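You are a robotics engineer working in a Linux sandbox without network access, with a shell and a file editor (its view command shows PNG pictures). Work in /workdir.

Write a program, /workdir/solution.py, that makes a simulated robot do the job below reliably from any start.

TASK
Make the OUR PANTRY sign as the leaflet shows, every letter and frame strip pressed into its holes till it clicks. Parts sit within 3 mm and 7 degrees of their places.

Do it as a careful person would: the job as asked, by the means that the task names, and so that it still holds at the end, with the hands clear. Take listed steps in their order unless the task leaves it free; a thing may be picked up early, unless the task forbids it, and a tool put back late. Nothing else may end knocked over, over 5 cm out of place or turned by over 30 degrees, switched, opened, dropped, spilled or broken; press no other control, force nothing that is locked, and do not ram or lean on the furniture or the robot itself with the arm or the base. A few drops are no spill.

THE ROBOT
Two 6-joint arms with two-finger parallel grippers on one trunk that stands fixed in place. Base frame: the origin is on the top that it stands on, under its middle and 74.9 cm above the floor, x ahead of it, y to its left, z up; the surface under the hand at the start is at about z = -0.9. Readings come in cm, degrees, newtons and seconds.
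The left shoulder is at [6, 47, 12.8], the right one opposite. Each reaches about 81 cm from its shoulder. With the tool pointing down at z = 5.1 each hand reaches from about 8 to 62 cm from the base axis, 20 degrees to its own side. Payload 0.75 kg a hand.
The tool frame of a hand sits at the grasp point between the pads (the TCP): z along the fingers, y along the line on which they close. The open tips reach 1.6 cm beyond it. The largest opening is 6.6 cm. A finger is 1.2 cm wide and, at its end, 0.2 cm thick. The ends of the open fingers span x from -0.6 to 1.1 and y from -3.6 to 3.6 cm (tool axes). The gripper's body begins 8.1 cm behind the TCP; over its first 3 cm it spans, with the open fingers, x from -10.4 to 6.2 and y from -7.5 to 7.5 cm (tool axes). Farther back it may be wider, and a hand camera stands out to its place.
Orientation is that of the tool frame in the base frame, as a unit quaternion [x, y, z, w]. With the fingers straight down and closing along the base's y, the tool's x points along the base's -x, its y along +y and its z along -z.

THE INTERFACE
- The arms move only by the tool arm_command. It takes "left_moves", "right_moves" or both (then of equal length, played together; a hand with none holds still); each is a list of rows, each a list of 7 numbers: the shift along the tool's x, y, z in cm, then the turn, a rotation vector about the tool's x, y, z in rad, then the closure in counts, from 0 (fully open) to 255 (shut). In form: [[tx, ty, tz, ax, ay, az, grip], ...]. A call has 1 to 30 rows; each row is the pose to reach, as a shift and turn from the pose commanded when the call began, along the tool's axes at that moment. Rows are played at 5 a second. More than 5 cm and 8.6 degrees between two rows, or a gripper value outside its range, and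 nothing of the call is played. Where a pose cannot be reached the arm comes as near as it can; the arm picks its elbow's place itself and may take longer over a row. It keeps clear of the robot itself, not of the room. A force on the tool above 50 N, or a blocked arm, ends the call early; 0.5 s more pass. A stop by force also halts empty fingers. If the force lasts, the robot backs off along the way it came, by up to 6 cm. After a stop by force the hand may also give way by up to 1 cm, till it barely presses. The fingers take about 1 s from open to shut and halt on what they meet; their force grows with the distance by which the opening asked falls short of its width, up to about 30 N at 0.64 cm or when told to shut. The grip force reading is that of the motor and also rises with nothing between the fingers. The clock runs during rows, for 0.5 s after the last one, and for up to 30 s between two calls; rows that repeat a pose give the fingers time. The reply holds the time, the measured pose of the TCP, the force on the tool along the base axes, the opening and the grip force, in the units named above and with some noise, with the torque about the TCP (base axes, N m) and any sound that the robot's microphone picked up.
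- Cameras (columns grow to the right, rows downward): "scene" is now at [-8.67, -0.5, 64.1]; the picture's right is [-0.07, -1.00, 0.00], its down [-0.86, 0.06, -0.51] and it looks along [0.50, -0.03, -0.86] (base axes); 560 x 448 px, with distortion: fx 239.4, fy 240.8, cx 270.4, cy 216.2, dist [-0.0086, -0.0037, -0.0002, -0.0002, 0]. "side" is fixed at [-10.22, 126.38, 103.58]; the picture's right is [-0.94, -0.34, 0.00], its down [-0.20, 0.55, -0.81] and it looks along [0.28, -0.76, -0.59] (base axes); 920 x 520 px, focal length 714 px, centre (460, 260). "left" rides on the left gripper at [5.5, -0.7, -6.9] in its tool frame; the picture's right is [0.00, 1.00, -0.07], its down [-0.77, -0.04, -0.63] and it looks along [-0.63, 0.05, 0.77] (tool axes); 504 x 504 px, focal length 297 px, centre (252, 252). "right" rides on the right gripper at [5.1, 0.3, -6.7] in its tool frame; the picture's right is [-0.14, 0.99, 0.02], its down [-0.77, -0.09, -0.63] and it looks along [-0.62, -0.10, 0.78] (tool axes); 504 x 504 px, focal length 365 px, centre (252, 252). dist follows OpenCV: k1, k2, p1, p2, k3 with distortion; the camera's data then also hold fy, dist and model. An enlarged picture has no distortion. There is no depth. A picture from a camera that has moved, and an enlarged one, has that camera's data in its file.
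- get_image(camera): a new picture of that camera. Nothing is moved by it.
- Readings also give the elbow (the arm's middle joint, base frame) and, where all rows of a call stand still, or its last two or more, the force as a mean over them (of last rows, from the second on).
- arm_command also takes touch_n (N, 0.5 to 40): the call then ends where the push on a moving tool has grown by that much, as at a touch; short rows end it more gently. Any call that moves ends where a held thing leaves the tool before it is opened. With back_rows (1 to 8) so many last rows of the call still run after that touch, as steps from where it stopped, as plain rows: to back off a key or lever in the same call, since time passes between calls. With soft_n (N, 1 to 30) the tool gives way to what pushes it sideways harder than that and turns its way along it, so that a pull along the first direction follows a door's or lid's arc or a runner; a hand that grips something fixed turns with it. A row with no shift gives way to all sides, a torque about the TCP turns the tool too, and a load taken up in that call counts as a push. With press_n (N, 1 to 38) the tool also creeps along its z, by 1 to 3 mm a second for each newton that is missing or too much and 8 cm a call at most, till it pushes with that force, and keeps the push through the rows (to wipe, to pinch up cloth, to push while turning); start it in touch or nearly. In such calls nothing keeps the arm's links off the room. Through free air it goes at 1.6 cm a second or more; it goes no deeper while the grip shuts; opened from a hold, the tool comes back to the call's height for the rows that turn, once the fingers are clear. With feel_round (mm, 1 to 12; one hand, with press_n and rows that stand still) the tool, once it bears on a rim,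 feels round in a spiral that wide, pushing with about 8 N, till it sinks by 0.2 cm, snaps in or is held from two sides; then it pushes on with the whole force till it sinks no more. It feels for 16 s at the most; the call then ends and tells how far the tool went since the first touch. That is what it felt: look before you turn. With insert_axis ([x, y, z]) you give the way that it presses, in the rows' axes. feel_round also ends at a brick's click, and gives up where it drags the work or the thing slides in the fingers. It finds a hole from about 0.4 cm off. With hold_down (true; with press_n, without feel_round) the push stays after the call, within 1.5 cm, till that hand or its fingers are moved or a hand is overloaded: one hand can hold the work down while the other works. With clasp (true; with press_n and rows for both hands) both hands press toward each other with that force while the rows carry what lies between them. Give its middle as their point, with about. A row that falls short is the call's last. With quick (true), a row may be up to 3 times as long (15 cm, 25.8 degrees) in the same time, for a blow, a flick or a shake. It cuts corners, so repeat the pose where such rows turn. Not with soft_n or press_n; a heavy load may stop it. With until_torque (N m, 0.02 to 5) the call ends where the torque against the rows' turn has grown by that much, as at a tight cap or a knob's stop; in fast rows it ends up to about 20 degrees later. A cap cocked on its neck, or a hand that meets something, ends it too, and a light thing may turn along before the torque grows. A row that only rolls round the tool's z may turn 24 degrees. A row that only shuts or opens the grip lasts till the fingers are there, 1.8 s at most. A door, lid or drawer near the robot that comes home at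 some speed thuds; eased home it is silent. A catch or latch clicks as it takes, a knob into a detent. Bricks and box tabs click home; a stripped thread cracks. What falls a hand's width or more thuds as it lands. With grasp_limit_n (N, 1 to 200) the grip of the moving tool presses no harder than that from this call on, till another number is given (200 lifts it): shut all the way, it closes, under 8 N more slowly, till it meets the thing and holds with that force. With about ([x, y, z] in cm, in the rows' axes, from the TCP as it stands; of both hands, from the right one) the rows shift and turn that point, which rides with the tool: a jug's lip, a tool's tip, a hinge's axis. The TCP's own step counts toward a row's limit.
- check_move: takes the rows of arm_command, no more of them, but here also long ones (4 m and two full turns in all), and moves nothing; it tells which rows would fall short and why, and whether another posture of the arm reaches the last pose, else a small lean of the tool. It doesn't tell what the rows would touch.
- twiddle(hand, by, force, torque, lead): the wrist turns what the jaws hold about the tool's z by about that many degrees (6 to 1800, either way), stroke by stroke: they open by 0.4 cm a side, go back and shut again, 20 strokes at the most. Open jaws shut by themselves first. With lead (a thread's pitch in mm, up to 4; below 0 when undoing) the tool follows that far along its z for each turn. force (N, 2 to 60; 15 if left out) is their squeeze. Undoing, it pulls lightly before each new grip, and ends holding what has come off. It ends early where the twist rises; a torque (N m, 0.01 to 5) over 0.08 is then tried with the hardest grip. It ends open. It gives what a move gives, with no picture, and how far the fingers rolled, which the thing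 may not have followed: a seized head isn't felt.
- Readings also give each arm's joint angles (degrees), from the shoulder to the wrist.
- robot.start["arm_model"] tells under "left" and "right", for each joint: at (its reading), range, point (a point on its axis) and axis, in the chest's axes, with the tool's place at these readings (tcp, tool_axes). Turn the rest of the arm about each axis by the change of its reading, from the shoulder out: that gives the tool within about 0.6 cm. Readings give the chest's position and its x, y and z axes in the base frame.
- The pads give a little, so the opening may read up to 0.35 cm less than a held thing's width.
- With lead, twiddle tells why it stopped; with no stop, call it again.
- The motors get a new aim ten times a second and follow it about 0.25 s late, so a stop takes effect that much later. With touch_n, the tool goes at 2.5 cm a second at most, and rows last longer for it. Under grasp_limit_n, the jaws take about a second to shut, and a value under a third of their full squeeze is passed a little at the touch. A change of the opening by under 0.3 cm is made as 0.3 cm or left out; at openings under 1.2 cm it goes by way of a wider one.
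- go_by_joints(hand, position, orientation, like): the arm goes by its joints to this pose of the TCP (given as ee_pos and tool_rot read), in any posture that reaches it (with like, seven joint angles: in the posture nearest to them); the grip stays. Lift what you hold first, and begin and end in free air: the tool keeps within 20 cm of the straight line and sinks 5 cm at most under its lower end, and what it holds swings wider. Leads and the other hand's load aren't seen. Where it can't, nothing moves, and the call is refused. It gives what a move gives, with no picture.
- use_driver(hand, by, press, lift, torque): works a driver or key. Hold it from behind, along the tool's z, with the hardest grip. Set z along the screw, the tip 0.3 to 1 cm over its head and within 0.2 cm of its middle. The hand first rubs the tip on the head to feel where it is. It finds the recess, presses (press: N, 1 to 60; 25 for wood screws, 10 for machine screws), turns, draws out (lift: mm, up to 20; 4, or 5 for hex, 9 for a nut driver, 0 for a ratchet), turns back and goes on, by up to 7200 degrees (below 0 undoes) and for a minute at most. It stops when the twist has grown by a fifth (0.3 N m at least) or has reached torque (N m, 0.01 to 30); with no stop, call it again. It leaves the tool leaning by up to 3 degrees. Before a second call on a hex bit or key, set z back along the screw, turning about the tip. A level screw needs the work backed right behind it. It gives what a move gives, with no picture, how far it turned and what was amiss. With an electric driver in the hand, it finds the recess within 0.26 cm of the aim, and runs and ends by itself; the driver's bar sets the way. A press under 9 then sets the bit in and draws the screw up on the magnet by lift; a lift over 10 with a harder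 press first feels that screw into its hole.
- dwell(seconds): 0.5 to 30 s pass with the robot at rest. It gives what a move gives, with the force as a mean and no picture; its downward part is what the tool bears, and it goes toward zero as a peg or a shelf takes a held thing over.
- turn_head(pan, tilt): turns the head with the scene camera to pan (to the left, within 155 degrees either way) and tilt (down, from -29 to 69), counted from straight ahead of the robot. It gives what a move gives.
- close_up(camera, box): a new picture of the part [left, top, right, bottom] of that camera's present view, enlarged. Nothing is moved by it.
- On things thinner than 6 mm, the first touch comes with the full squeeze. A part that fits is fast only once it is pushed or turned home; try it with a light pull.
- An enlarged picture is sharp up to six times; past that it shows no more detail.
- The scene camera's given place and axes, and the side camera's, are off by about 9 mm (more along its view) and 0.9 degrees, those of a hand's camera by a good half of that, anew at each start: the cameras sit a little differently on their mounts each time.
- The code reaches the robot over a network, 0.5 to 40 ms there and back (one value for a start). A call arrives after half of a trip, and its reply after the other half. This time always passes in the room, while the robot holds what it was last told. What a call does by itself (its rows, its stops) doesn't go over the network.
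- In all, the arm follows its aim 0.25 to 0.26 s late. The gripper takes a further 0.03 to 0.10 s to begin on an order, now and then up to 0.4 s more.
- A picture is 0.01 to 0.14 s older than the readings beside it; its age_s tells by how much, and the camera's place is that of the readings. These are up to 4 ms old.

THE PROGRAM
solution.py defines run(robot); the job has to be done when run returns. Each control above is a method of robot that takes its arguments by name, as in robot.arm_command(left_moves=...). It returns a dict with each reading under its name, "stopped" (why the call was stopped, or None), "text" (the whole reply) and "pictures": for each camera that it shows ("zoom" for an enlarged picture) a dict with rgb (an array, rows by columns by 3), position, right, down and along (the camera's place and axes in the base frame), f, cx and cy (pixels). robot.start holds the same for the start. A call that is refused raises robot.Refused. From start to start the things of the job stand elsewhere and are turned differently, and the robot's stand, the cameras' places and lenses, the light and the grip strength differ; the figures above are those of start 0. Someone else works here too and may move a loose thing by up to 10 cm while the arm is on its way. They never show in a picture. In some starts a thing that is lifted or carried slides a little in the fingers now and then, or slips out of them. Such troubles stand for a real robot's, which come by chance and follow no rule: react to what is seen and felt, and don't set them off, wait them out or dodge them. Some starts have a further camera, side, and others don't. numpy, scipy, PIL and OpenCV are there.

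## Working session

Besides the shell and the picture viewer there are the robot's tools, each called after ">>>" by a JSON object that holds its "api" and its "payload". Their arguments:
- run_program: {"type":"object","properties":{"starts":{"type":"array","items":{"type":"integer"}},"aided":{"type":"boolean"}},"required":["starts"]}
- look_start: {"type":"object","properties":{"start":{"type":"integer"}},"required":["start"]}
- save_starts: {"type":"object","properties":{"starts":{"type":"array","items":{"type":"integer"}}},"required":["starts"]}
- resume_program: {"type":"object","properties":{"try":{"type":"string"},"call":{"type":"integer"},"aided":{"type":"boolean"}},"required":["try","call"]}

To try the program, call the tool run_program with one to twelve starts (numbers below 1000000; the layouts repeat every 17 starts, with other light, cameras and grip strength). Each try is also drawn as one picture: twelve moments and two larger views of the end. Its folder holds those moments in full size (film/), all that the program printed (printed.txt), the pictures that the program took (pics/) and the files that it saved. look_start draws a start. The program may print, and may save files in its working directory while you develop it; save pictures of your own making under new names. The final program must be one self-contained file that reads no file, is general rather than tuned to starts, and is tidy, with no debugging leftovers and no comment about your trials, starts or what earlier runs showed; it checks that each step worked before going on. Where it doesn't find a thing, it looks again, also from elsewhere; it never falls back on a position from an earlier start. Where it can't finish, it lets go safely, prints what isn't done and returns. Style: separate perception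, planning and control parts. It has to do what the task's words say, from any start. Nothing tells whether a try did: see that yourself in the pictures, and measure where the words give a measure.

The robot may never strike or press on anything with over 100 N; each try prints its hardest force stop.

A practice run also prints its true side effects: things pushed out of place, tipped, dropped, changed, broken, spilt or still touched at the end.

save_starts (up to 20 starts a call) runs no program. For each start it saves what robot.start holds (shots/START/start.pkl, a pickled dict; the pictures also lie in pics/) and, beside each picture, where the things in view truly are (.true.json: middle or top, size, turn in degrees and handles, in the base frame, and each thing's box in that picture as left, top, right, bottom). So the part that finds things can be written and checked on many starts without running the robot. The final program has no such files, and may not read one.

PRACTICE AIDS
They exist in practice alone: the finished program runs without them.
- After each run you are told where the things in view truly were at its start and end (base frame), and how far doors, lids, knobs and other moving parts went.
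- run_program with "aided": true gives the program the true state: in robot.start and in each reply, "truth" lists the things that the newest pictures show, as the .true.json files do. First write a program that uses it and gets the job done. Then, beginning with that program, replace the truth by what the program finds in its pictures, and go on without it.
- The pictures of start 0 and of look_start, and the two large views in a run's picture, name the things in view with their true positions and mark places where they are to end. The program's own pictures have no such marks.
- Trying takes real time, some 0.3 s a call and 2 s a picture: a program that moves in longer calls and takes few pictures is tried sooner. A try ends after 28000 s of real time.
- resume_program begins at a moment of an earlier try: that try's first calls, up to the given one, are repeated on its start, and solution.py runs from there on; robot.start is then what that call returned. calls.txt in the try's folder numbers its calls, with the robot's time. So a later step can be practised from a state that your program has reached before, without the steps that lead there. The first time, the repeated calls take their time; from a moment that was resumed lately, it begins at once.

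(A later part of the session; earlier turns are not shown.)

```bash
cd /workdir && cat src/30_views.py src/31_parts.py
```

```text
# ======================================================================================
# Perception
# ======================================================================================

class View:
    """An undistorted picture with its camera's pose, the doubt (slack) about that pose,
    and a mask of where the robot is in the way."""

    def __init__(self, picture, pose, slack=0.04):
        self.rgb = np.asarray(picture['rgb'], np.float32)
        self.size, self._shades = np.array(self.rgb.shape[1::-1]), {}
        self.f, self.centre = picture['f'], np.array([picture['cx'], picture['cy']]) - 0.5
        self.pose, self.stated, self.slack = pose, stated_pose(picture), slack
        self.covered = np.zeros(self.rgb.shape[:2], np.uint8)

    @property
    def eye(self):
        return self.pose[:3, 3]

    def project(self, points, camera=None):
        camera = self.pose if camera is None else camera
        local = (points - camera[:3, 3]) @ camera[:3, :3]
        return local[..., :2] / np.maximum(local[..., 2:], 0.05) * self.f + self.centre

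    def on_plane(self, pixels, z, camera=None):
        camera = self.pose if camera is None else camera
        rays = at_height((pixels - self.centre) / self.f, 1) @ camera[:3, :3].T
        return camera[:3, 3] + rays * (z - camera[2, 3]) / np.minimum(rays[..., 2:], -1e-3)

    def pixels_per_cm(self, points):
        return self.f / np.maximum((points - self.eye) @ self.pose[:3, 2], 1.0)

    def cover(self, points):
        """Marks the convex body with these corners as being in the way."""
        depths = (points - self.eye) @ self.pose[:3, 2:3] - 0.3
        ahead = depths[:, 0] > 0
        if ahead.any():
            shares = depths[ahead, None] / (depths[ahead, None] - depths[~ahead])
            cuts = points[ahead, None] + shares * (points[~ahead] - points[ahead, None])
            pixels = self.project(np.vstack([points[ahead], *cuts]))
            cv2.fillConvexPoly(self.covered, cv2.convexHull(np.int32(pixels.round())), 1)

    def cover_balls(self, balls):
        surface = unit(grid(*[(-1.0, 0.0, 1.0)] * 3))
        for ball in balls:
            self.cover(ball[:3] + surface * (1.1 * ball[3] + 0.3))

    def grey(self, shade=lightness):
        if shade not in self._shades:
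            self._shades[shade] = shade(cv2.GaussianBlur(self.rgb, (0, 0), 0.7))
        return self._shades[shade]

    def shows(self, pixels, border=3):
        inside = np.all((pixels > border) & (pixels < self.size - 1 - border), axis=-1)
        return inside & (sample(self.covered, pixels) == 0)


def finger_hulls(gap, margin):
    """Corners of the two fingers in the tool frame, grown by the margin except at their pads."""
    growth = margin * np.array([(1, 1, 1), (1, -0.3, 1), (-1, -0.3, 1), (-1, 1, 1)])
    return on_fingers(np.vstack([finger_section(0) + growth, finger_section(7.5) * (1.3, 1.3, 1)
                                 + growth - [(0, 0, 0), (0, 0.5, 0), (0, 0.5, 0), (0, 0, 0)]]), gap)


def find_spots(view):
    """Middles of the small dark ellipses on a light ground."""
    grey = view.grey()
    ground = cv2.morphologyEx(grey, cv2.MORPH_CLOSE, np.ones((51, 51), np.uint8))
    count, labels, stats, middles = cv2.connectedComponentsWithStats(np.uint8(grey < 0.68 * ground), connectivity=4)
    turns = np.arange(32) * np.pi / 16
    rays, spots = np.arange(32), []
    for label in range(1, count):
        x, y, width, height, area = stats[label]
        if area < 5 or max(width, height) > 60 or not view.shows(middles[label], max(width, height) / 2 + 3):
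            continue
        rows, columns = np.nonzero(labels[y:y + height, x:x + width] == label)
        spread, axes = np.linalg.eigh(np.cov(columns, rows, bias=True) + np.eye(2) / 12)
        radii = 2 * np.sqrt(spread)
        if area < 0.8 * np.pi * radii.prod() or radii[1] > 3.5 * radii[0]:
            continue
        rim = np.column_stack([np.cos(turns), np.sin(turns)]) @ (axes * radii) @ axes.T
        reach = rim + 3 * unit(rim)
        profiles = sample(grey, middles[label] + reach[:, None] * np.linspace(0, 1, 24)[:, None])
        light = np.median(profiles[:, -1])
        level = (light + profiles.min(axis=1)) / 2
        step = np.argmax(profiles > level[:, None], axis=1)
        if np.mean((profiles[:, -1] > 0.7 * light) & (step > 0)) < 0.9 or profiles.min() > 0.64 * light:
            continue
        inner, outer = profiles[rays, step - 1], profiles[rays, step]
        crossing = (step - 1 + (level - inner) / (outer - inner + 1e-6)) / 23
        outline = (middles[label] + reach * crossing[:, None])[step > 0]
        spots.append(cv2.fitEllipse(np.float32(outline))[0])
    return np.reshape(spots, (-1, 2))


@dataclass
class SignSight:
    """A camera's pose in the frame of the nominal sign, with its covariance and the holes that gave it."""
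    camera: np.ndarray
    covariance: np.ndarray
    count: int


def hole_pairings(points, holes, count=6):
    """The likeliest ways to lay the points (complex numbers) onto the pattern of holes."""
    tree = cKDTree(np.column_stack([holes.real, holes.imag]))
    first, second = np.nonzero(~np.eye(len(holes), dtype=bool))
    pairs = [(i, j) for i, j in itertools.combinations(range(len(points)), 2) if 5 < abs(points[i] - points[j]) < 16]
    found = []
    for i, j in pairs[::len(pairs) // 40 + 1]:
        factors = (holes[second] - holes[first]) / (points[j] - points[i])
        keep = abs(abs(factors) - 1) < 0.2
        laid = (points - points[i]) * factors[keep, None] + holes[first[keep], None]
        misses, nearest = tree.query(np.stack([laid.real, laid.imag], axis=-1))
        merit = np.exp(-(misses / 0.35) ** 2).sum(axis=1)
        if len(merit):
            found.append((merit.max(), misses[merit.argmax()], nearest[merit.argmax()]))
    return [entry[1:] for entry in sorted(found, key=lambda entry: -entry[0])[:count]]


def sight_sign(view, z, scale, holes=SIGN_HOLES, least=10):
    """Recognises the sign by its pattern of holes, wherever it lies near the height z."""
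    spots, best = find_spots(view), None
    if len(spots) < least:
        return None
    flat = view.on_plane(spots, z) / scale
    tree = cKDTree(holes)
    lens = np.array([[view.f, 0, view.centre[0]], [0, view.f, view.centre[1]], [0, 0, 1]])
    for misses, nearest in hole_pairings(flat[:, 0] + 1j * flat[:, 1], holes[:, 0] + 1j * holes[:, 1]):
        for tolerance in (0.5, 0.5, 0.3, 0.15, 0.1):
            used = misses < tolerance
            if len(set(nearest[used])) < 6:
                break
            matched, pixels = holes[nearest[used]], spots[used]
            _, turn, shift = cv2.solvePnP(matched, pixels, lens, None, flags=cv2.SOLVEPNP_SQPNP)
            camera = inv(from_vector(np.r_[shift.ravel(), turn.ravel()]))
            misses, nearest = tree.query(view.on_plane(spots, 0, camera))
        else:
            level = angle_between(camera[2, :3], view.pose[2, :3]) < 12 * DEG
            if level and len(matched) >= least and (best is None or len(matched) > len(best[1])):
                best = camera, matched, pixels
    if best is None:
        return None
    camera, matched, pixels = best
    fit = least_squares(lambda x: (view.project(matched, camera @ from_vector(x)) - pixels).ravel() / 0.15,
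                        np.zeros(6), loss='soft_l1')
    return SignSight(camera @ from_vector(fit.x), inv(fit.jac.T @ fit.jac), len(matched))


def steepest_rise(grey, pixels, normals, reach):
    """How far along each normal the picture brightens most, within the reach in pixels."""
    steps = np.arange(-reach, reach + 0.1, 0.5)
    slopes = np.gradient(sample(grey, pixels[:, None] + steps[:, None] * normals[:, None]), axis=1)
    best, rows = slopes[:, 1:-1].argmax(axis=1) + 1, np.arange(len(pixels))
    before, peak, after = (slopes[rows, best + k] for k in (-1, 0, 1))
    return steps[best] + np.clip(0.25 * (before - after) / (before - 2 * peak + after - 1e-9), -0.5, 0.5)


def find_finger_ends(views, gap, mount):
    """The ends of the two open fingers in the frame of the hand's camera, from pictures taken with it."""
    view = views[0]
    grey = np.log(np.mean([each.grey() for each in views], axis=0) + 60)
    end = finger_section(0)
    lines = [(finger_section(2.5)[0], end[0], 14), (end[1], end[2], 8), (end[2], finger_section(3.5)[2], 14)]
    points = np.vstack([np.linspace(a, b, count + 2)[1:-1] for a, b, count in lines])
    ahead = points + np.vstack([np.tile(0.001 * (b - a), (count, 1)) for a, b, count in lines])
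    sides = np.repeat([-1, 1], len(points))[:, None]
    points, ahead = np.vstack(on_fingers(points, gap)), np.vstack(on_fingers(ahead, gap))
    normals = unit(view.project(ahead, mount) - view.project(points, mount))[:, ::-1] * (-1, 1) * sides
    shifts = grid(np.arange(-1.2, 1.21, 0.08), np.arange(-1.2, 1.21, 0.08), np.arange(-2.1, 2.11, 0.15))
    pixels = view.project(transform(inv(mount), points) - shifts[:, None], np.eye(4))
    soft = cv2.GaussianBlur(grey, (0, 0), 2)
    contrast = np.minimum(sample(soft, pixels + 2 * normals) - sample(soft, pixels - 2 * normals), 0.6)
    change = np.r_[shifts[contrast.sum(axis=1).argmax()], 0, 0, 0]
    for reach in (6, 3, 2):
        pixels = view.project(points, mount @ from_vector(change))
        edges = pixels + normals * steepest_rise(np.exp(grey), pixels, normals, reach)[:, None]

        def misfit(x):
            return np.r_[((view.project(points, mount @ from_vector(x)) - edges) * normals).sum(axis=1) / 0.3,
                         x / ARM_ERROR_SPREAD[10:16]]
        change = least_squares(misfit, change, loss='soft_l1', x_scale='jac').x
    return transform(inv(mount @ from_vector(change)), on_fingers(FINGER_END, gap))


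def whitened(sight, camera, scale, slack):
    """How far a camera's pose over the sign is from what it saw, in standard deviations."""
    miss = to_vector(inv(sight.camera) @ make_pose(camera[:3, :3], camera[:3, 3] / scale))
    covariance = sight.covariance + np.diag(np.repeat([slack, slack / 20], 3) ** 2)
    return np.linalg.solve(np.linalg.cholesky(covariance), miss)


def calibrate(sign, scene_camera, scene_sights, arms):
    """Solves for the sign's pose and scale, the scene camera's pose and the errors of the arms.

    Each arm comes as (kinematics, [(joints, sight), ...], finger ends as its camera sees them);
    the kinematics are corrected in place."""
    spread = np.r_[10, 10, 3, 1, 0.1, 1, 1, 2, [DEG] * 3, np.tile(ARM_ERROR_SPREAD, len(arms))]

    def unpack(x):
        x = x * spread
        for (kinematics, _, _), errors in zip(arms, x[11:].reshape(len(arms), len(ARM_ERROR_SPREAD))):
            kinematics.set_errors(errors)
        return nudged(sign, np.r_[x[:3], 0, 0, x[3]]), 1 + x[4], scene_camera @ from_vector(x[5:11])

    def misfit(x):
        pose, scale, camera = unpack(x)
        to_sign = inv(pose)
        terms = [x] + [whitened(sight, to_sign @ camera, scale, 0.005) for sight in scene_sights]
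        for kinematics, sights, finger_ends in arms:
            terms += [whitened(sight, to_sign @ kinematics.tool_pose(q) @ kinematics.mount, scale, 0.025)
                      for q, sight in sights]
            terms.append((transform(kinematics.mount, finger_ends) - on_fingers(FINGER_END, FULL_GAP)).ravel() / 0.03)
        return np.concatenate(terms)

    fit = least_squares(misfit, np.zeros(len(spread)), max_nfev=8)
    fit = least_squares(misfit, fit.x, loss='soft_l1', f_scale=2.0, max_nfev=8)
    return (*unpack(fit.x), np.sqrt(np.mean(fit.fun[len(spread):] ** 2)))


LOOSE_SPREAD = (1, 1, 1, 12, 12, 12)


def find_edges(view, shade, edges, reach):
    """For each edge point: how far along its direction the picture shows the edge, and whether it is clear."""
    pixels, pixel = view.project(edges.points), 1 / view.pixels_per_cm(edges.points)
    way = view.project(edges.points + edges.lighter * pixel[:, None]) - pixels

    def grey(steps):
        return sample(view.grey(shade), pixels[:, None] + steps[..., None] * way[:, None])

    shares = np.linspace(-1, 1, 33)
    steps = np.maximum(reach / pixel, 2)[:, None] * shares
    best = ((grey(steps + 1) - grey(steps - 1)) * (1 - 0.3 * shares ** 2)).argmax(axis=1)
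    step = steps[np.arange(len(best)), best]
    profile = grey(step[:, None] + np.arange(-2, 3))
    before, peak, after = (profile[:, 2:] - profile[:, :3]).T
    step = step + np.clip(0.5 * (before - after) / np.minimum(before - 2 * peak + after, -1e-6), -1, 1)
    clear = (peak > 3 + np.where(edges.outline, 0.1, 0.03) * profile[:, 3]) & (abs(shares[best]) < 1)
    return step * pixel, clear


def shown_edges(view, part, others):
    edges = part.edges_from(view.eye, others)
    return edges[view.shows(view.project(edges.points), 5) & ((edges.points - view.eye) @ view.pose[:3, 2] > 1)]


def support(part, views, others=()):
    """The share of the part's edges that the pictures bear out; a short side counts as much as a long one."""
    hits, sides = [], []
    for view in views:
        edges = shown_edges(view, part, others)
        offsets, clear = find_edges(view, part.shape.shade, edges, 0.2)
        hits += list(clear & (abs(offsets) < 0.04 + 0.5 / view.pixels_per_cm(edges.points) + view.slack / 2))
        x, y, _ = (edges.lighter @ part.pose[:3, :3]).T
        sides += list(np.where(abs(x) > 0.6, x > 0, 2 + (y > 0)))
    counts = np.bincount(np.int32(sides), minlength=4)
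    weights = np.minimum(counts, 12 if part.shape.is_strip else 1000)
    return (weights / np.maximum(counts, 1))[np.int32(sides)] @ hits / max(weights.sum(), 20)


def fit_part(guess, spread, views, others=(), frame=None, reach=0.45):
    """Lays a part's edges onto those in the pictures. The spread tells how far it may lie from the guess:
    in cm along and in degrees about the axes of the frame, or else the base axes at its middle."""
    frame = make_pose(position=guess.middle) if frame is None else frame
    spread = np.r_[spread[:3], np.radians(spread[3:]), np.repeat([view.slack for view in views], 3)]
    state = np.zeros(len(spread))

    def moved(slip=0.0):
        return replace(guess, pose=shifted(frame @ from_vector(state) @ inv(frame) @ guess.pose, slip))

    for reach in np.geomspace(reach, 0.08, 5 + 2 * (reach > 0.6)):
        rows, misses, noises = [], [], []
        for index, view in enumerate(views):
            slip = slice(6 + 3 * index, 9 + 3 * index)
            edges = shown_edges(view, moved(state[slip]), others)
            offsets, clear = find_edges(view, guess.shape.shade, edges, reach)
            edges = edges[clear]
            local = edges.placed(inv(frame))
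            block = np.zeros((len(edges.points), len(state)))
            block[:, :3], block[:, 3:6] = local.lighter, np.cross(local.points - state[:3], local.lighter)
            block[:, slip] = edges.lighter
            rows.append(block * spread)
            misses.append(offsets[clear] + block @ state)
            noises.append(np.hypot(0.4 / view.pixels_per_cm(edges.points), 0.03))
< truncated lines 286-339 >
...M_CCORR)

    def matches(self, pose):
        """How well the shape fits at each shift from the pose; a strip has to fit along both its sides."""
        edges = Part(self.shape, pose).edges_from(self.view.eye)
        if not self.shape.is_strip:
            return self._matches(edges)
        left = edges.lighter @ np.cross(UP, pose[:3, 0]) > 0
        return np.minimum(self._matches(edges[left]), self._matches(edges[~left]))

    def candidates(self, poses, least):
        """Places for the shape, which is tried in each of a series of poses; the best come first."""
        poses = [shifted(pose, at_height(self.centre - transform(pose, self.shape.middle), 0)) for pose in poses]
        scores = np.array([self.matches(pose) for pose in poses])
        peaks = np.argwhere((scores >= maximum_filter(scores, (5, 9, 9))) & (scores > least))
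        for peak in peaks[np.argsort(-scores[tuple(peaks.T)])]:
            shift = at_height((peak[1:] - self.reach) * self.CELL, 0)
            yield Part(self.shape, shifted(poses[peak[0]], shift), scores[tuple(peak)], self.view)


def find_body(view, shape, pose, reach, turn):
    """Looks for a large level body within a reach and a turn (degrees) of a pose."""
    poses = [pose @ make_pose(rot_z(angle * DEG)) for angle in np.arange(-turn, turn, 1.25)]
    candidates = Patch(view, shape, pose[:3, 3], reach).candidates(poses, 0.1)
    return best_fit([*itertools.islice(candidates, 6), Part(shape, pose)], (1, 1, 0.01, 0.01, 0.01, 3), [view])


def find_leaflet(view, sign, table):
    view.cover(transform(sign.pose, grid((-1, 1), (-1, 1), (-1, 0)) * np.r_[sign.shape.half_size + 0.3, 1.5]))
    found = [find_body(view, Leaflet(), make_pose(position=(x, 0, table + LEAFLET_FOOT)), 18, 35) for x in (43, 57)]
    return max(found, key=lambda leaflet: leaflet.score)


def has_its_colour(part, bench):
    """Whether the part is darker than its ground, and greyer than wood if a letter, or redder if a strip."""
    edges = shown_edges(part.view, part, ())
    edges = edges[edges.outline]
    inner, outer = (np.median(sample(part.view.rgb, part.view.project(edges.points + step * edges.lighter)), axis=0)
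                    for step in (-0.4, 0.4))
    red, green, blue = (inner + 3) / (outer + 3)
    darker = part.shape.shade(inner) < 0.88 * part.shape.shade(outer)
    part.colour = np.round([part.shape.shade(inner) / part.shape.shade(outer), red / green, blue / red], 2)  # DEBUG
    if part.shape.is_strip:
        return darker and red > 1.02 * green
    return darker and blue > (0.8 if bench.beyond_rim(part.middle) < 1 else 1.1) * red


def overlap(part, other):
    """Whether the two parts claim the same piece of the picture."""
    reach = np.linspace(-0.9, 0.9, 9)
    inner = at_height(grid(reach, reach) * part.shape.half_size, part.shape.height / 2)
    inner = transform(part.pose, inner[part.shape.outline_distance(inner) < -0.1])
    return np.mean(other.hides(inner + 5 * unit(inner - part.view.eye), part.view.eye, 0.1)) > 0.5


def lying_poses(shape, bench):
    """How a part may lie in its holder, at every turn; a strip may also rest on it with one end."""
    turns = np.arange(0, 2 * np.pi / len(shape.symmetries), min(0.45 / norm(shape.half_size), 9 * DEG))
    pitches = np.radians([0] if shape.is_letter else [-4, 0, 4])
    return [make_pose(rot_z(turn) @ rot_y(pitch), UP * bench.holder_top) for pitch, turn in grid(pitches, turns)]


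def likely_parts(bench, shape, tiles):
    """Fits of a shape at the likeliest places that nothing else takes up."""
    def is_free(part):
        return (bench.leaflet.distance(part.middle) > 0 and not on_robot_plate(part.middle)
                and not any(overlap(part, other) for other in known))

    poses, known, rough = lying_poses(shape, bench), bench.loose + bench.seated, []
    for view, centre, reach in tiles:
        candidates = Patch(view, shape, at_height(centre, bench.holder_top), reach).candidates(poses, 0.14)
        rough += itertools.islice(filter(is_free, itertools.islice(candidates, 400)), 12)
    spread = (1, 1, 0.1, 1, 1, 8) if shape.is_letter else (1, 1, 0.3, 5, 5, 8)
    return [fit_part(part, spread, [part.view], known) for part in sorted(rough, key=lambda part: -part.score)[:24]]


def take_stock(bench, tiles):
    """Adds the lacking parts that are plain to see to the loose ones. A tile is a view, a centre and a reach."""
    def merit(part):
        """What was there before is likely to be there again. An R also has all the edges of a P."""
        return (part.score + 0.15 * (part.among(bench.holder_marks) > 0) - 0.2 * part.among(bench.mirages)
                - 0.1 * (part.shape.kind == 'P'))

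    for kinds, least in ((['long strip'], 0.8), (STRIP_SIZES, 0.8), (LETTER_OUTLINES, 0.68), (STRIP_SIZES, 0.6)):
        candidates = [part for kind in kinds if bench.lacking[kind]
                      for part in likely_parts(bench, bench.shapes[kind], tiles)]
        for part in sorted(candidates, key=merit, reverse=True):
            if (bench.lacking[part.shape.kind] and merit(part) > least and has_its_colour(part, bench)
                    and not any(overlap(part, other) for other in bench.loose + bench.seated)):
                bench.loose.append(part)


def stray_letter(bench, shape, tiles):
    """A guess at a fallen letter: the plainest patch of the letters' colour that no part accounts for; or None."""
    known, places, colours, samples = bench.loose + bench.seated, [], [], [np.zeros((0, 3))]
    for view, centre, reach in tiles:
        points = at_height(centre + grid(*[np.arange(1 - reach, reach - 0.5, 0.25)] * 2), bench.table)
        points = points[view.shows(view.project(points)) & (bench.leaflet.distance(points) > 0)]
        logs = np.log(sample(view.rgb, view.project(points)) + 15)
        colour = np.column_stack([0.25 * logs[:, 1], np.diff(logs)])
        samples += [colour[part.hides(points, view.eye, -0.25)] for part in known if part.shape.is_letter]
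        free = ~np.any([on_robot_plate(points), *(part.hides(points, view.eye, 0.25) for part in known)], axis=0)
        places.append(view.on_plane(view.project(points[free]), bench.holder_top + 0.5))
        colours.append(colour[free])
    likes = cKDTree(np.vstack(samples)).query_ball_point(np.vstack(colours), 0.05, return_length=True)
    places = np.vstack(places)[likes > 8]
    guesses = []
    for patch in cKDTree(places).query_ball_point(places[::10], 2.0):
        guess = Part(shape, make_pose(position=places[patch].mean(axis=0) - shape.middle))
        astray = min(part.distance(guess.middle) for part in [bench.sign, *known] if not part.shape.is_strip)
        merit = min(len(patch), 80) + 0.1 * len(patch) - 5 * max(astray - 5, 0) - 25 * guess.among(bench.mirages, 3)
        guesses.append((merit, guess))
    return max(guesses, key=lambda each: each[0], default=(0, None))[1]


def at_heights(part, heights):
    """The part moved along the line of sight on which it was found, with its middle at each height."""
    ray = part.middle - part.view.eye if part.view else UP
    return [replace(part, pose=shifted(part.pose, ray * (height - part.middle[2]) / ray[2])) for height in heights]


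def rolled(part, angle):
    middle = make_pose(position=part.shape.middle)
    return replace(part, pose=part.pose @ middle @ make_pose(rot_x(angle)) @ inv(middle))


def peg_evidence(part, views):
    """How strongly the places of a part's pegs stand out, in their wood's colour, from what lies to either side.
    Pegs under a part that lies face up cannot be seen, and count as fairly sure."""
    if part.pose[2, 2] > 0.7:
        return 0.25
    evidence = [0.0]
    for view, peg in itertools.product(views, part.shape.pegs):
        points = transform(part.pose, peg + grid((-0.15, 0, 0.15), (-0.15, 0.15), (-0.3, -0.45, -0.6)))
        aside = part.pose[:3, 0] if part.shape.is_strip else 0.7 * unit(np.cross(part.pose[:3, 2], view.eye - points[0]))
        points = points[~part.hides(points, view.eye) & view.shows(view.project(points), 12)]
        if len(points) > 8:
            before, on, after = (np.log(sample(view.rgb, view.project(points + aside * k)) + 15) for k in (-1, 0, 1))
            contrast = np.minimum(norm(on - before, axis=1), norm(on - after, axis=1))
            evidence.append(np.mean(contrast * (on[:, 0] > on[:, 2] + 0.4)))
    return np.mean(sorted(evidence)[-3:])


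def strip_from_sides(strip, views, bench):
    """How a strip lies, at the height and roll that fit best; it also gets the likelier quarter turn from there."""
    views, others = views + [strip.view] * (strip.view is not None), bench.others(strip)
    heights = bench.holder_top + strip.shape.height / 2 + np.array([0, -0.7, -1.4, 0.7, 1.4, 2.1])
    seen = best_fit(at_heights(strip, [strip.middle[2], *heights]), LOOSE_SPREAD, views, others, reach=0.8)
    fits = [fit_part(rolled(seen, k * np.pi / 2), LOOSE_SPREAD, views, others) for k in range(4)]
    merits = [0.5 * fit.score + peg_evidence(fit, views) for fit in fits]
    print('   pegs', np.round([(each.pose[2, 2], each.score, peg_evidence(each, views)) for each in fits], 2).tolist())  # DEBUG
    best = np.argmax(merits)
    seen = replace(fits[best], other_roll=np.copysign(np.pi / 2, merits[best - 3] - merits[best - 1]))
    level = fit_part(levelled(seen, bench), (1, 1, 0.01, 0.001, 0.001, 5), views, others)
    nearly_level = norm(difference(level.pose, seen.pose)[3:]) < 7 * DEG
    return level if nearly_level and level.score > seen.score - 0.1 else seen


def levelled(strip, bench):
    """The strip laid level on its lowest face, and on its holder if it is about that high."""
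    axis, pegged = abs(strip.pose[2, :3]).argmax(), bench.holder_top + strip.shape.height / 2
    level = turn_onto(strip.pose[:3, axis] * strip.pose[2, axis], UP) @ strip.pose[:3, :3]
    middle = at_height(strip.middle, pegged) if axis == 2 and abs(strip.middle[2] - pegged) < 0.35 else strip.middle
    return replace(strip, pose=make_pose(level, middle - level @ strip.shape.middle))


def attitudes(step):
    """Rotations that cover all there are, about a step apart."""
    for tilt in np.linspace(0, np.pi, round(np.pi / step) + 1):
        for side in np.linspace(0, 2 * np.pi, int(2 * np.pi * np.sin(tilt) / step) + 1, endpoint=False):
            yield from (rot_z(turn) @ rot_x(tilt) @ rot_z(side) for turn in np.arange(0, 2 * np.pi, step))


def letter_from_sides(letter, views, bench):
    """How a letter lies: it is tried in every attitude, at every place near by, in all the pictures at once."""
    shape, centre = letter.shape, letter.middle
    others = [other for other in bench.others(letter) if other.distance(centre) < 8]
    steps = np.arange(-2.6, 2.7, 0.2)
    places = at_height(centre, bench.table) + grid(steps, steps, np.arange(0.6, 5, 0.3))
    patches = [Patch(view, shape, centre, 5, others) for view in views]
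    shifts, rough = [patch.shifts_to(places) for patch in patches], []
    for rotation in attitudes(20 * DEG):
        pose = make_pose(rotation, centre - rotation @ shape.middle)
        scores = sum(patch.matches(pose)[shift] for patch, shift in zip(patches, shifts))
        rough.append(Part(shape, shifted(pose, places[scores.argmax()] - centre), scores.max()))
    rough.sort(key=lambda part: -part.score)
    fits = [fit_part(part, LOOSE_SPREAD, views, others) for part in rough[:60]]
    return max(fits, key=lambda fit: fit.score + 0.4 * min(peg_evidence(fit, views), 0.6) - bench.intrusion(fit, others))


def shows_pegs(letter, view):
    """Whether pegs stand up from what was taken for a letter's face."""
    middle = make_pose(position=letter.shape.middle)
    flips = [letter.pose @ middle @ make_pose(turn(np.pi)) @ inv(middle) for turn in (rot_x, rot_y)]
    return any(peg_evidence(Part(letter.shape, pose), [view]) > 0.25 for pose in flips)


def between_fingers(pose, hold):
    """A held part's pose in the tool frame, centred and squared by the pads."""
    ends = make_pose(position=FINGER_END)
    offset = to_vector(inv(ends) @ pose @ hold.tool @ ends) * (1, 0, 1, 1, 1, 0)
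    return ends @ from_vector(offset) @ inv(ends) @ inv(hold.tool)


def pose_in_hand(load, hold, tool, views):
    """The held part, with its pose in the tool frame as the pictures show it; it may have slid."""
    ends = tool @ make_pose(position=FINGER_END)
    guess = inv(ends) @ tool @ between_fingers(load.pose, hold)
    slides = [np.zeros(6), *(side * step for step in np.diag([0.5, 0, 0.4, 0, 0.15, 0])[::2] for side in (1, -1))]
    seen = best_fit([Part(load.shape, ends @ from_vector(slide) @ guess) for slide in slides],
                    (0.3, 0.03, 0.12, 1 if load.shape.is_strip else 2, 4, 2), views, enough=0.75, frame=ends)
    return replace(seen, pose=inv(tool) @ seen.pose)


class Eyes:
    """Takes the pictures, and marks in each where the arms are in the way."""

    def __init__(self, link, kinematics):
        self.link, self.kinematics = link, kinematics
        self.overview = None

    def turn_head(self, pan, tilt):
        self.link.call('turn_head', pan=pan, tilt=tilt)
        self.link.call('dwell', seconds=0.5)
        picture = self.link.call('get_image', camera='scene')['pictures']['scene']
        self.overview = View(picture, stated_pose(picture))

    def scene(self, point, width):
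        """An enlarged picture from the head that shows so wide a field round a point."""
        size = self.overview.size
        half = size * min(width * self.overview.pixels_per_cm(point) / size[0], 1) / 2
        centre = np.clip(self.overview.project(point), half, size - half)
        box = [int(value) for value in (*(centre - half), *(centre + half))]
        view = View(self.link.call('close_up', camera='scene', box=box)['pictures']['zoom'], self.overview.pose, 0.06)
        for hand in HANDS:
            self._cover_arm(view, hand)
        return view

    def hand(self, hand):
        """A picture from a hand's camera, and the joint readings at which it was taken."""
        kinematics = self.kinematics[hand]
        picture = self.link.call('get_image', camera=hand)['pictures'][hand]
        q = (kinematics.joints_in(self.link.readings)
             + kinematics.inverse(stated_pose(picture) @ inv(kinematics.stated_mount))) / 2
        view = View(picture, kinematics.tool_pose(q) @ kinematics.mount, 0.02)
        self._cover_fingers(view, hand, q, 0.12)
        self._cover_arm(view, other_hand(hand))
        return view, q

    def _cover_fingers(self, view, hand, q, margin):
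        for hull in finger_hulls(self.link.readings[hand + '_finger_gap'] + 0.1, margin):
            view.cover(transform(self.kinematics[hand].tool_pose(q), hull))

    def _cover_arm(self, view, hand):
        q = self.kinematics[hand].joints_in(self.link.readings)
        self._cover_fingers(view, hand, q, 0.3)
        view.cover_balls(self.kinematics[hand].balls(q, self.link.readings[hand + '_finger_gap']))
```

```bash
cd /workdir && cat dev/o6.py dev/rp.py dev/e10.py dev/build.sh
```

```text
from rp import *
import time
np.set_printoptions(precision=2)
for n in sys.argv[1:]:
    R=Run(n); b=R.bench; i=R.calls('stock')[0]; i=[j for j,c in piclist(R.L,1,i+1) if c=='scene'][-1]; middle,left,right=[R.view(j) for j in (i-2,i-1,i)]; t0=time.time()
    tiles = [(view, (x, y), 12) for x in (20, 43) for view, y in ((left, 41), (left, 19), (middle, 0), (right, -19), (right, -41))]
    take_stock(b,tiles); F=b.loose; k=99; out=[]
    for j,p in enumerate(F):
        kk=p.shape.kind.lower(); T=[t for t in R.L[0][2]['truth'] if t['name'].startswith(kk[:5] if len(kk)>1 else kk+'-')]
        t=min(T,key=lambda t:norm(p.middle[:2]-t['centre'][:2])); d=norm(p.middle[:2]-t['centre'][:2]); dy=abs((yaw_of(p.pose)/DEG-t['yaw']+90*('short' in kk)+90)%(360//len(p.shape.symmetries))-90)
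        out.append('%s%s%.2f%s'%('*'*(j>=k),p.shape.kind[0],p.score,'' if d<1 and dy<6 else '(!%.1f %d)'%(d,dy)))
    print(n,len(F),' '.join(out),'%.0fs'%(time.time()-t0),'L',np.min([p.colour[2] for p in F if p.shape.is_letter]),'S',np.min([p.colour[1] for p in F if not p.shape.is_letter]),'g',np.max([p.colour[0] for p in F]))
import sys; sys.path.insert(0,'/workdir/dev')
from util import *
from sol import *
import sol
from mont import mont
class Run:
    def __init__(s,name):
        s.name=name; s.L=load(name); s.cal=c=pickle.load(open(rundir(name)+'/cal.pkl','rb'))
        s.kin={h:Kinematics(s.L[0][2],h) for h in HANDS}
        for h in HANDS: s.kin[h].set_errors(np.r_[c[3][h],np.zeros(21-len(c[3][h]))])
        s.bench=Bench(c[0],c[1]); s.scale=c[1]
        try: s.bench.leaflet=Part(Leaflet(*c[5:]),c[4])
        except TypeError: s.bench.leaflet=Part(Leaflet(LEAFLET_WIDTH/2),c[4])
        s.lines=open(rundir(name)+'/log.txt').read().split('\n')
    def call(s,*a,**k): pic(s.L,s.i); return s.L[s.i][2]
    def at(s,i):
        s.i=i; s.readings=next(s.L[k][2] for k in range(i,-1,-1) if 'left_ee_pos' in s.L[k][2])
    def view(s,i):
        s.at(i); e=Eyes(s,s.kin); cam=s.L[i][1]['camera']
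        if cam=='scene':
            v=View(pic(s.L,i),s.cal[2],0.06)
            for h in HANDS: e._cover_arm(v,h)
        else: v,q=e.hand(cam); v.tool=s.kin[cam].tool_pose(q)
        v.cam=cam; return v
    def calls(s,word): return sorted({int(l[1:l.index(']')]) for l in s.lines if word in l and l.startswith('[')})
    def truth(s,i,word=''):
        return [t for t in s.L[i][2].get('truth',[]) if word in t['name']]
def draw(v,parts,z=2,others=(),crop=False):
    im=cv2.resize(np.uint8(v.rgb[:,:,::-1]),None,fx=z,fy=z,interpolation=cv2.INTER_CUBIC)
    cs,_=cv2.findContours(cv2.resize(v.covered,None,fx=z,fy=z),cv2.RETR_LIST,cv2.CHAIN_APPROX_SIMPLE); cv2.drawContours(im,cs,-1,(255,100,0),1)
    U=[]
    for p in parts:
        e=shown_edges(v,p,others); U.append(v.project(e.points))
        for uv,o in zip(U[-1],e.outline): cv2.circle(im,tuple(np.int32(((uv+.5)*z-.5)*16)),12,(0,255,0) if o else (0,0,255),-1,cv2.LINE_AA,4)
    if crop:
        U=np.vstack(U)*z; c=(U.min(0)+U.max(0))/2; h=(U.max(0)-U.min(0)).max()*.6
        im=cv2.warpAffine(im,np.array([[crop/2/h,0,crop/2-c[0]*crop/2/h],[0,crop/2/h,crop/2-c[1]*crop/2/h]]),(crop,crop),flags=cv2.INTER_AREA)
    return im

# experiment: open the fingers once during each part's carry
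_move = Job.move
_done = set()
def _dropping_move(self, arm, q):
    slot = self.bench.open_slots[0] if self.bench and self.bench.open_slots else None
    if not self.carries(arm) or slot in _done:
        return _move(self, arm, q)
    _done.add(slot)
    rng = np.random.default_rng(int(self.link.readings['t'] * 10))
    way = self.planner.path(arm.hand, arm.aim, q, self.grip.load)
    k = int(rng.choice([2, 6, 10, 13, 16, 18, 20]))
    tilt = rng.random() < 0.4 and self.grip.load.shape.is_letter
    print('DROP', slot[0], k, tilt)
    if tilt:
        arm.travel(way[:k + 1], 14)
        ends = make_pose(position=FINGER_END)
        for _ in range(30):
            axis = rot_z(rng.uniform(0, 6.28))[:, 0]
            pose = nudged(arm.pose @ ends, np.r_[0, 0, 2.0, axis * rng.uniform(45, 75) * DEG]) @ inv(ends)
            j = arm.kinematics.joints_for(pose)
            if j is not None and self.planner.arm_room(arm.hand, j) > 3 and abs(j - arm.aim).max() < 1.6:
                arm.glide(shifted(arm.pose, UP * 2.0)); arm.glide(pose, speed=12)
                break
        arm.set_opening(self.grip.hold.width + 2)
    else:
        call = self.link.call
        def opening_call(name, **a):
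            rows = a[arm.hand + '_moves']
            first = max(int(len(rows) * k / 20) - 2, 0)
            for row in rows[first:]:
                row[6] = float(np.clip(255 * (1 - (self.grip.hold.width + 1) / FULL_GAP), 0, 255))
            return call(name, **a)
        self.link.call = opening_call
        try:
            arm.travel(way[:k + 3], 14)
        finally:
            self.link.call = call
    self.link.call('dwell', seconds=1)
    raise Setback('dropped on purpose')
Job.move = _dropping_move
#!/bin/bash
cd /workdir
cat src/*.py > dev/sol.py
if [ "$1" = final ]; then cat src/*.py | grep -v '# DEBUG$' > solution.py; else cat src/*.py $1 dev/rec.py > solution.py; fi
python3 -m py_compile solution.py
```

```bash
cd /workdir && sed -n 62,125p src/31_parts.py; cat src/11_kit.py
```

```text
            block[:, slip] = edges.lighter
            rows.append(block * spread)
            misses.append(offsets[clear] + block @ state)
            noises.append(np.hypot(0.4 / view.pixels_per_cm(edges.points), 0.03))
        rows, misses, noises = np.vstack(rows), np.concatenate(misses), np.concatenate(noises)
        for tolerance in reach * np.array([1, 0.5, 0.3, 0.2]):
            left_over = (misses - rows @ (state / spread)) / np.maximum(tolerance, noises)
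            weighted = rows.T / ((1 + left_over ** 2) * noises ** 2)
            state = spread * np.linalg.solve(weighted @ rows + np.eye(len(state)), weighted @ misses)
    part = moved()
    part.score = support(part, views, others)
    return part


def best_fit(guesses, spread, views, others=(), enough=0.9, **options):
    """The best of the fits from several guesses; it ends early with one that is good enough."""
    fits = []
    for guess in guesses:
        fits.append(fit_part(guess, spread, views, others, **options))
        if fits[-1].score >= enough:
            break
    return max(fits, key=lambda fit: fit.score + 0.03 * (fit is fits[0]))


class Patch:
    """A picture's gradients, laid flat on a level square round a centre, in which to look for a shape.
    The outlines of other parts are blanked out."""

    CELL = 0.2

    def __init__(self, view, shape, centre, reach, others=()):
        self.view, self.shape, self.centre = view, shape, centre
        self.reach, self.radius = int(reach / self.CELL), int((norm(shape.half_size) + 2) / self.CELL)
        cells = np.arange(-2 * (self.reach + self.radius), 2 * (self.reach + self.radius) + 1) * self.CELL / 2
        points = centre + at_height(grid(cells, cells), 0).reshape(len(cells), len(cells), 3)
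        flat = cv2.GaussianBlur(np.log(sample(view.grey(shape.shade), view.project(points)) + 15), (0, 0), 1.1)
        slopes, points = np.stack(np.gradient(flat), axis=-1)[::2, ::2], points[::2, ::2].reshape(-1, 3)
        free, behind = view.shows(view.project(points)), points + 8 * unit(points - view.eye)
        for other in others:
            free &= other.hides(behind, view.eye, 0.2) == other.hides(behind, view.eye, -0.2)
        slopes = slopes * free.reshape(len(slopes), -1, 1)
        self.slopes = np.float32(slopes / (norm(slopes, axis=-1, keepdims=True) + 0.1))

    def shifts_to(self, places):
        """The rows and columns of the shifts at which the shape appears when its middle is at the places."""
        flat = self.view.on_plane(self.view.project(places), self.centre[2]) - self.centre
        return tuple(np.clip(np.int32(np.round(flat[:, :2] / self.CELL)) + self.reach, 0, 2 * self.reach).T)

    def _matches(self, edges):
        """How well the edges fit at each shift."""
        eye = self.view.eye
        flat = eye + (edges.points - eye) * (self.centre[2] - eye[2]) / (edges.points[:, 2:] - eye[2])
        cells = np.clip(np.int32(np.round((flat - self.centre)[:, :2] / self.CELL)) + self.radius, 0, 2 * self.radius)
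        (top, left), (bottom, right) = cells.min(axis=0), cells.max(axis=0) + 1
        template = np.zeros((bottom - top, right - left, 2), np.float32)
        np.add.at(template, tuple((cells - (top, left)).T), unit(edges.lighter[:, :2]) / len(cells))
        window = self.slopes[top:bottom + 2 * self.reach, left:right + 2 * self.reach]
        return cv2.matchTemplate(window, template, cv2.TM_CCORR)

    def matches(self, pose):
        """How well the shape fits at each shift from the pose; a strip has to fit along both its sides."""
        edges = Part(self.shape, pose).edges_from(self.view.eye)
        if not self.shape.is_strip:
            return self._matches(edges)
STRIP_SIZES = {'long strip': (33.6, 12.0), 'short strip': (16.66, 5.5)}  # length, peg to middle
STRIP_WIDTH, STRIP_HEIGHT, STRIP_ROUNDING, LETTER_HEIGHT, PEG_LENGTH = 1.6, 1.8, 0.15, 1.4, 0.8
SIGN_SIZE = np.array([33.6, 20.0, 1.3])
HOLDER_HEIGHT = 1.4
HOLE_RADIUS = (0.28, 0.33)  # for letters, for strips
LEAFLET_WIDTH, LEAFLET_LENGTH, LEAFLET_FOOT, LEAFLET_LEAN = 42.0, 29.7, 0.7, 27 * DEG

# The leaflet's steps; each part with its place (x, y, turn in degrees) on the sign.
LEAFLET_STEPS = [
    [('U', 0.02, 3.61, 0), ('R', 4.825, 3.615, 0), ('O', -4.79, 3.64, 0)],
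    [('A', -7.01, -3.67, 0), ('N', -2.34, -3.66, 0), ('P', -11.69, -3.73, 0)],
    [('R', 7.075, -3.675, 0), ('T', 2.3, -3.67, 0), ('Y', 11.75, -3.62, 0)],
    [('long strip', 0, 9.2, 0), ('long strip', 0, -9.2, 0)],
    [('short strip', -16, 0, 90), ('short strip', 16, 0, 90)],
]


def lightness(rgb):
    return rgb @ np.float32([0.25, 0.5, 0.25])


def warmth(rgb):
    """A shade in which the grey letters are darker than wood, even than wood in their shadow."""
    return np.maximum(rgb @ np.float32([1.1, 0.2, -0.45]), 0)


def greenness(rgb):
    """A shade in which the red-brown strips are darker than other wood."""
    return np.maximum(rgb @ np.float32([-0.2, 1.1, 0.1]), 0)


def paleness(rgb):
    """A shade in which paper is lighter than wood, however they are lit."""
    return 200 * (rgb[..., 2] + 5) / (rgb[..., 0] + 10)


@dataclass
class Edges:
    """Points on a body's edges as one eye sees them. Each has the direction, across its edge and the line of
    sight, in which the picture gets lighter, and is either on the body's outline or on a crease."""
    points: np.ndarray
    lighter: np.ndarray
    outline: np.ndarray

    def __getitem__(self, chosen):
        return Edges(self.points[chosen], self.lighter[chosen], self.outline[chosen])

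    def __add__(self, other):
        return Edges(np.vstack([self.points, other.points]), np.vstack([self.lighter, other.lighter]),
                     np.r_[self.outline, other.outline])

    def placed(self, pose):
        return Edges(transform(pose, self.points), self.lighter @ pose[:3, :3].T, self.outline)


def across_edges(points, tangents, side, eye):
    """Directions at right angles to the edges and to the lines of sight, toward the given side."""
    across = unit(np.cross(tangents, eye - points))
    return across * np.sign((across * side).sum(axis=1, keepdims=True))


class Shape:
    """A flat part with two pegs. Its frame lies in its underside, with z up through its face."""

    FIELD_STEP, FIELD_BORDER = 0.025, 3.0

    def __init__(self, kind, scale):
        self.kind, self.is_letter, self.is_strip = kind, kind in LETTER_OUTLINES, kind in STRIP_SIZES
        self.shade, self.rounding = (warmth, 0.0) if self.is_letter else (greenness, STRIP_ROUNDING * scale)
        if self.is_letter:
            loops, pegs, height = LETTER_OUTLINES[kind], LETTER_PEGS[kind], LETTER_HEIGHT
        else:
            length, peg = STRIP_SIZES[kind]
            loops = [np.array([(-1, -1), (1, -1), (1, 1), (-1, 1)]) * (length / 2, STRIP_WIDTH / 2)]
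            pegs, height = [(-peg, 0), (peg, 0)], STRIP_HEIGHT
        self.scale, self.height, self.peg_length = scale, height * scale, PEG_LENGTH * scale
        self.loops = [self._oriented(np.array(loop) * scale, k == 0) for k, loop in enumerate(loops)]
        self.half_size = abs(self.loops[0]).max(axis=0)
        self.middle = UP * self.height / 2
        self.pegs = at_height(np.array(pegs) * scale, 0)
        self.peg_tips = at_height(self.pegs, -self.peg_length)
        self.corners = np.vstack([at_height(self.loops[0], z) for z in (0, self.height)] + [self.peg_tips])
        reversible = kind in 'ON' or not self.is_letter
        self.symmetries = [make_pose(rot_z(k * np.pi)) for k in range(1 + reversible)]
        self._make_field()
        self._make_edges()
        self._make_rests()

    @staticmethod
    def _oriented(loop, outer):
        """The loop run so that the material lies to its left."""
        return loop if (cv2.contourArea(np.float32(loop), True) > 0) == outer else loop[::-1]

    def _make_field(self):
        self._field_origin = -self.half_size - self.FIELD_BORDER
        columns, rows = np.ceil(-2 * self._field_origin / self.FIELD_STEP).astype(int)
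        inside = np.zeros((rows, columns), np.uint8)
        loops = [np.int32(np.round((loop - self._field_origin) / self.FIELD_STEP)) for loop in self.loops]
        cv2.fillPoly(inside, loops, 1)
        self._field = self.FIELD_STEP * (cv2.distanceTransform(1 - inside, cv2.DIST_L2, 5)
                                         - cv2.distanceTransform(inside, cv2.DIST_L2, 5))

    def _make_edges(self):
        """Points on the edges, each with its tangent and the normals of the two faces that meet there."""
        edges = []
        for loop in self.loops:
            starts = at_height(loop, 0)
            ends = np.roll(starts, -1, axis=0)
            tangents = unit(ends - starts)
            normals = np.cross(tangents, UP)
            for k, (start, end, tangent, normal) in enumerate(zip(starts, ends, tangents, normals)):
                count = int(np.clip(round(norm(end - start) / 0.22), 2, 44))
                for share in (np.arange(count) + 0.6) / (count + 0.2):
                    point = start + share * (end - start)
                    edges += [(point + UP * self.height, tangent, UP, normal), (point, tangent, -UP, normal)]
                convex = np.cross(tangents[k - 1], tangent)[2] > 0
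                if convex and tangents[k - 1] @ tangent < 0.6:
                    for share in np.linspace(0.2, 0.8, 3 if self.is_letter else 6):
                        edges.append((start + UP * self.height * share, UP, normals[k - 1], normal))
        self._edges = np.swapaxes(edges, 0, 1)

    def edges_from(self, eye, up):
        """The part is darker than its ground, and of two faces of a letter the one that looks up is the lighter."""
        points, tangents, first, second = self._edges
        facing = [(normal * unit(eye - points)).sum(axis=1) for normal in (first, second)]
        outline, contrast = facing[0] * facing[1] < 0, (first - second) @ up
        seen = outline | ((abs(contrast) > 0.5) & (np.minimum(*facing) > 0.2) & self.is_letter)
        (points, tangents, first, second), outline = self._edges[:, seen], outline[seen]
        side = np.where(outline[:, None], first + second, np.where(contrast[seen, None] > 0, -second, -first))
        edges = Edges(points, across_edges(points, tangents, side, eye), outline)
        cramped = outline & self.hides(points + 0.3 * edges.lighter, eye, 0.0)
        edges.points = points + self.rounding * (edges.lighter - side)
        return edges[~cramped & ~self.hides(points + 0.06 * (first + second), eye, 0.0)]

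    def outline_distance(self, points):
        """Signed distance from the outline, in the part's plane; negative inside."""
        beyond = norm(np.maximum(abs(points[..., :2]) + self._field_origin, 0), axis=-1)
        return sample(self._field, (points[..., :2] - self._field_origin) / self.FIELD_STEP) + beyond

    def distance(self, points):
        return np.maximum(self.outline_distance(points), abs(points[..., 2] - self.height / 2) - self.height / 2)

    def hides(self, points, eye, margin):
        """Whether the part, grown by the margin, stands between each point and the eye."""
        ray = eye - points
        ray[abs(ray) < 1e-9] = 1e-9
        reach = np.r_[self.half_size, self.height / 2] + margin
        near, far = (self.middle - reach - points) / ray, (self.middle + reach - points) / ray
        enter = np.maximum(np.minimum(near, far).max(axis=1), 0)
        leave = np.minimum(np.maximum(near, far).min(axis=1), 1)
        hidden = leave > enter
        if self.is_letter and hidden.any():
            shares = np.linspace(enter[hidden], leave[hidden], 14, axis=1)
            way = points[hidden, None] + shares[..., None] * ray[hidden, None]
            hidden[hidden] = self.outline_distance(way).min(axis=1) < margin
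        return hidden

    def _make_rests(self):
        """The poses in which the part rests steadily, face up, on a bare surface at z = 0."""
        rows, columns = np.nonzero(self._field < 0)
        weight = self.middle + at_height(self._field_origin + self.FIELD_STEP * np.r_[columns.mean(), rows.mean()], 0)
        self.rests = []
        for *normal, offset in ConvexHull(self.corners).equations:
            turn = turn_onto(normal, -UP)
            pose = make_pose(turn, -at_height(turn @ weight, offset))
            corners = transform(pose, self.corners)
            footing = cv2.convexHull(np.float32(corners[corners[:, 2] < 0.04, :2]))
            steady = cv2.pointPolygonTest(footing, (0, 0), True) > 0.21 * transform(pose, weight)[2]
            if steady and turn[2, 2] > 0.92 and all(angle_between(turn[2], rest[2, :3]) > 0.35 for rest in self.rests):
                self.rests.append(pose)


@dataclass(eq=False)
class Part:
    """A body at a pose, with how well the pictures bear it out, the picture in which it was found,
    whether it has been seen from more sides since, and how else a strip may be rolled."""
    shape: object
    pose: np.ndarray
    score: float = 0.0
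    view: object = None
    inspected: bool = False
    other_roll: float = 0.0

    @property
    def middle(self):
        return transform(self.pose, self.shape.middle)

    @property
    def foot(self):
        return transform(self.pose, self.shape.corners)[:, 2].min()

    def among(self, parts, reach=1.0):
        """How many of the parts are of this one's kind and at its place."""
        return sum(part.shape is self.shape and norm(part.middle - self.middle) < reach for part in parts)

    def edges_from(self, eye, others=()):
        """The edges that neither lie behind one of the others nor, if they are outlines, in front of it."""
        edges = self.shape.edges_from(transform(inv(self.pose), eye), self.pose[2, :3]).placed(self.pose)
        for other in others:
            if other is not self:
                beyond = edges.outline[:, None] * (0.1 * edges.lighter + 3 * unit(edges.points - eye))
                edges = edges[~other.hides(edges.points + beyond, eye)]
        return edges

    def hides(self, points, eye, margin=0.12):
        to_part = inv(self.pose)
        return self.shape.hides(transform(to_part, points), transform(to_part, eye), margin)

    def distance(self, points):
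        return self.shape.distance(transform(inv(self.pose), points))


def slot_pose(slot, scale):
    _, x, y, turn = slot
    return make_pose(rot_z(turn * DEG), (x * scale, y * scale, 0))


def slot_holes(slot):
    kind = slot[0]
    pegs = LETTER_PEGS.get(kind) or [(side * STRIP_SIZES[kind][1], 0) for side in (-1, 1)]
    return transform(slot_pose(slot, 1.0), at_height(pegs, 0))


SLOTS = [slot for step in LEAFLET_STEPS for slot in step]
SIGN_HOLES = np.vstack([slot_holes(slot) for slot in SLOTS])


class Board:
    """The sign with the parts that sit on it. Its frame lies in the middle of its face, with x along the words."""

    shade, is_strip = staticmethod(lightness), False

    def __init__(self, scale):
        self.scale, self.half_size, self.middle = scale, SIGN_SIZE[:2] * scale / 2, np.zeros(3)
        self.seated = {}
        corners = at_height(np.array([(-1, -1), (1, -1), (1, 1), (-1, 1), (-1, -1)]) * self.half_size, 0)
        rim = [(point, np.cross(UP, unit(b - a))) for a, b in zip(corners, corners[1:])
               for point in np.linspace(a, b, 42)[1:-1]]
        rays = [rot_z(k * np.pi / 6)[:, 0] for k in range(12)]
        holes = [((hole + ray * HOLE_RADIUS[slot[0] in STRIP_SIZES]) * scale, ray)
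                 for slot in SLOTS for hole in slot_holes(slot) for ray in rays]
        self._points, self._lighter = np.swapaxes(rim + holes, 0, 1)

    def edges_from(self, eye, up):
        lighter = across_edges(self._points, np.cross(self._lighter, UP), self._lighter, eye)
        edges, parts = Edges(self._points, lighter, np.ones(len(lighter), bool)), list(self.seated.values())
        for part in parts:
            edges = edges[~part.hides(edges.points, eye)]
        return sum((part.edges_from(eye, parts) for part in parts), edges)

    def distance(self, points):
        return np.maximum((abs(points[..., :2]) - self.half_size).max(axis=-1), points[..., 2])


class Leaflet:
    """The leaflet on its stand. Its frame lies in the middle of its foot, with x toward its back."""

    middle, half_size = np.zeros(3), np.array([12, LEAFLET_WIDTH / 2])
    shade, is_strip = staticmethod(paleness), False
    SLOPE = rot_y(LEAFLET_LEAN)

    def edges_from(self, eye, up):
        """Its foot and the lower part of its sides; the paper is paler than the table."""
        _, across, up = self.SLOPE.T
        edges = [(across * y, across, up) for y in np.linspace(-1, 1, 50) * (LEAFLET_WIDTH / 2 - 0.5)]
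        edges += [(across * side * LEAFLET_WIDTH / 2 + up * rise, up, -side * across)
                  for side in (-1, 1) for rise in np.linspace(0.5, 6, 20)]
        points, tangents, inward = np.swapaxes(edges, 0, 1)
        return Edges(points, across_edges(points, tangents, inward, eye), np.ones(len(points), bool))

    def distance(self, points):
        behind, across, up = np.moveaxis(points @ self.SLOPE, -1, 0)
        outside = np.array([-behind, abs(across) - LEAFLET_WIDTH / 2, up - LEAFLET_LENGTH])
        return norm(np.maximum(outside, 0), axis=0) + np.minimum(outside.max(axis=0), 0)


class Bench:
    """What is known of the things on the table."""

    def __init__(self, sign_pose, scale):
        self.scale, self.table = scale, sign_pose[2, 3] - SIGN_SIZE[2] * scale
        self.holder_top = self.table + HOLDER_HEIGHT * scale
        self.shapes = {kind: Shape(kind, scale) for kind in [*LETTER_OUTLINES, *STRIP_SIZES]}
        self.sign, self.leaflet = Part(Board(scale), sign_pose), None
        self.loose, self.holder_marks = [], []
        self.mirages = []  # what looked like a part from afar, but not from near by

    def part_in(self, slot):
        return Part(self.shapes[slot[0]], self.goals(slot)[0])

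    @property
    def seated(self):
        return [self.part_in(slot) for slot in self.sign.shape.seated]

    @property
    def open_slots(self):
        return [slot for slot in SLOTS if slot not in self.sign.shape.seated]

    @property
    def lacking(self):
        """How many parts of each kind are still to be found."""
        return Counter(slot[0] for slot in self.open_slots) - Counter(part.shape.kind for part in self.loose)

    def beyond_rim(self, points):
        """How far points lie outside the sign's outline; negative inside."""
        return (abs(transform(inv(self.sign.pose), points)[..., :2]) - self.sign.shape.half_size).max(axis=-1)

    def intrusion(self, part, others):
        """How deep, beyond what a slight error explains, a part would stick in the table, the sign or other parts."""
        corners = transform(part.pose, part.shape.corners[:-2])
        gaps = [corners[:, 2] - self.table, *(thing.distance(corners) for thing in [self.sign, *others])]
        return max(-np.min(gaps) - 0.25, 0)

    def goals(self, slot):
        return [self.sign.pose @ slot_pose(slot, self.scale) @ turn for turn in self.shapes[slot[0]].symmetries]

    def seat(self, slot):
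        self.sign.shape.seated[slot] = Part(self.shapes[slot[0]], slot_pose(slot, self.scale))

    def unseat(self, slot):
        del self.sign.shape.seated[slot]

    def others(self, part):
        return [other for other in self.loose + self.seated if norm(other.middle - part.middle) > 0.3]
```

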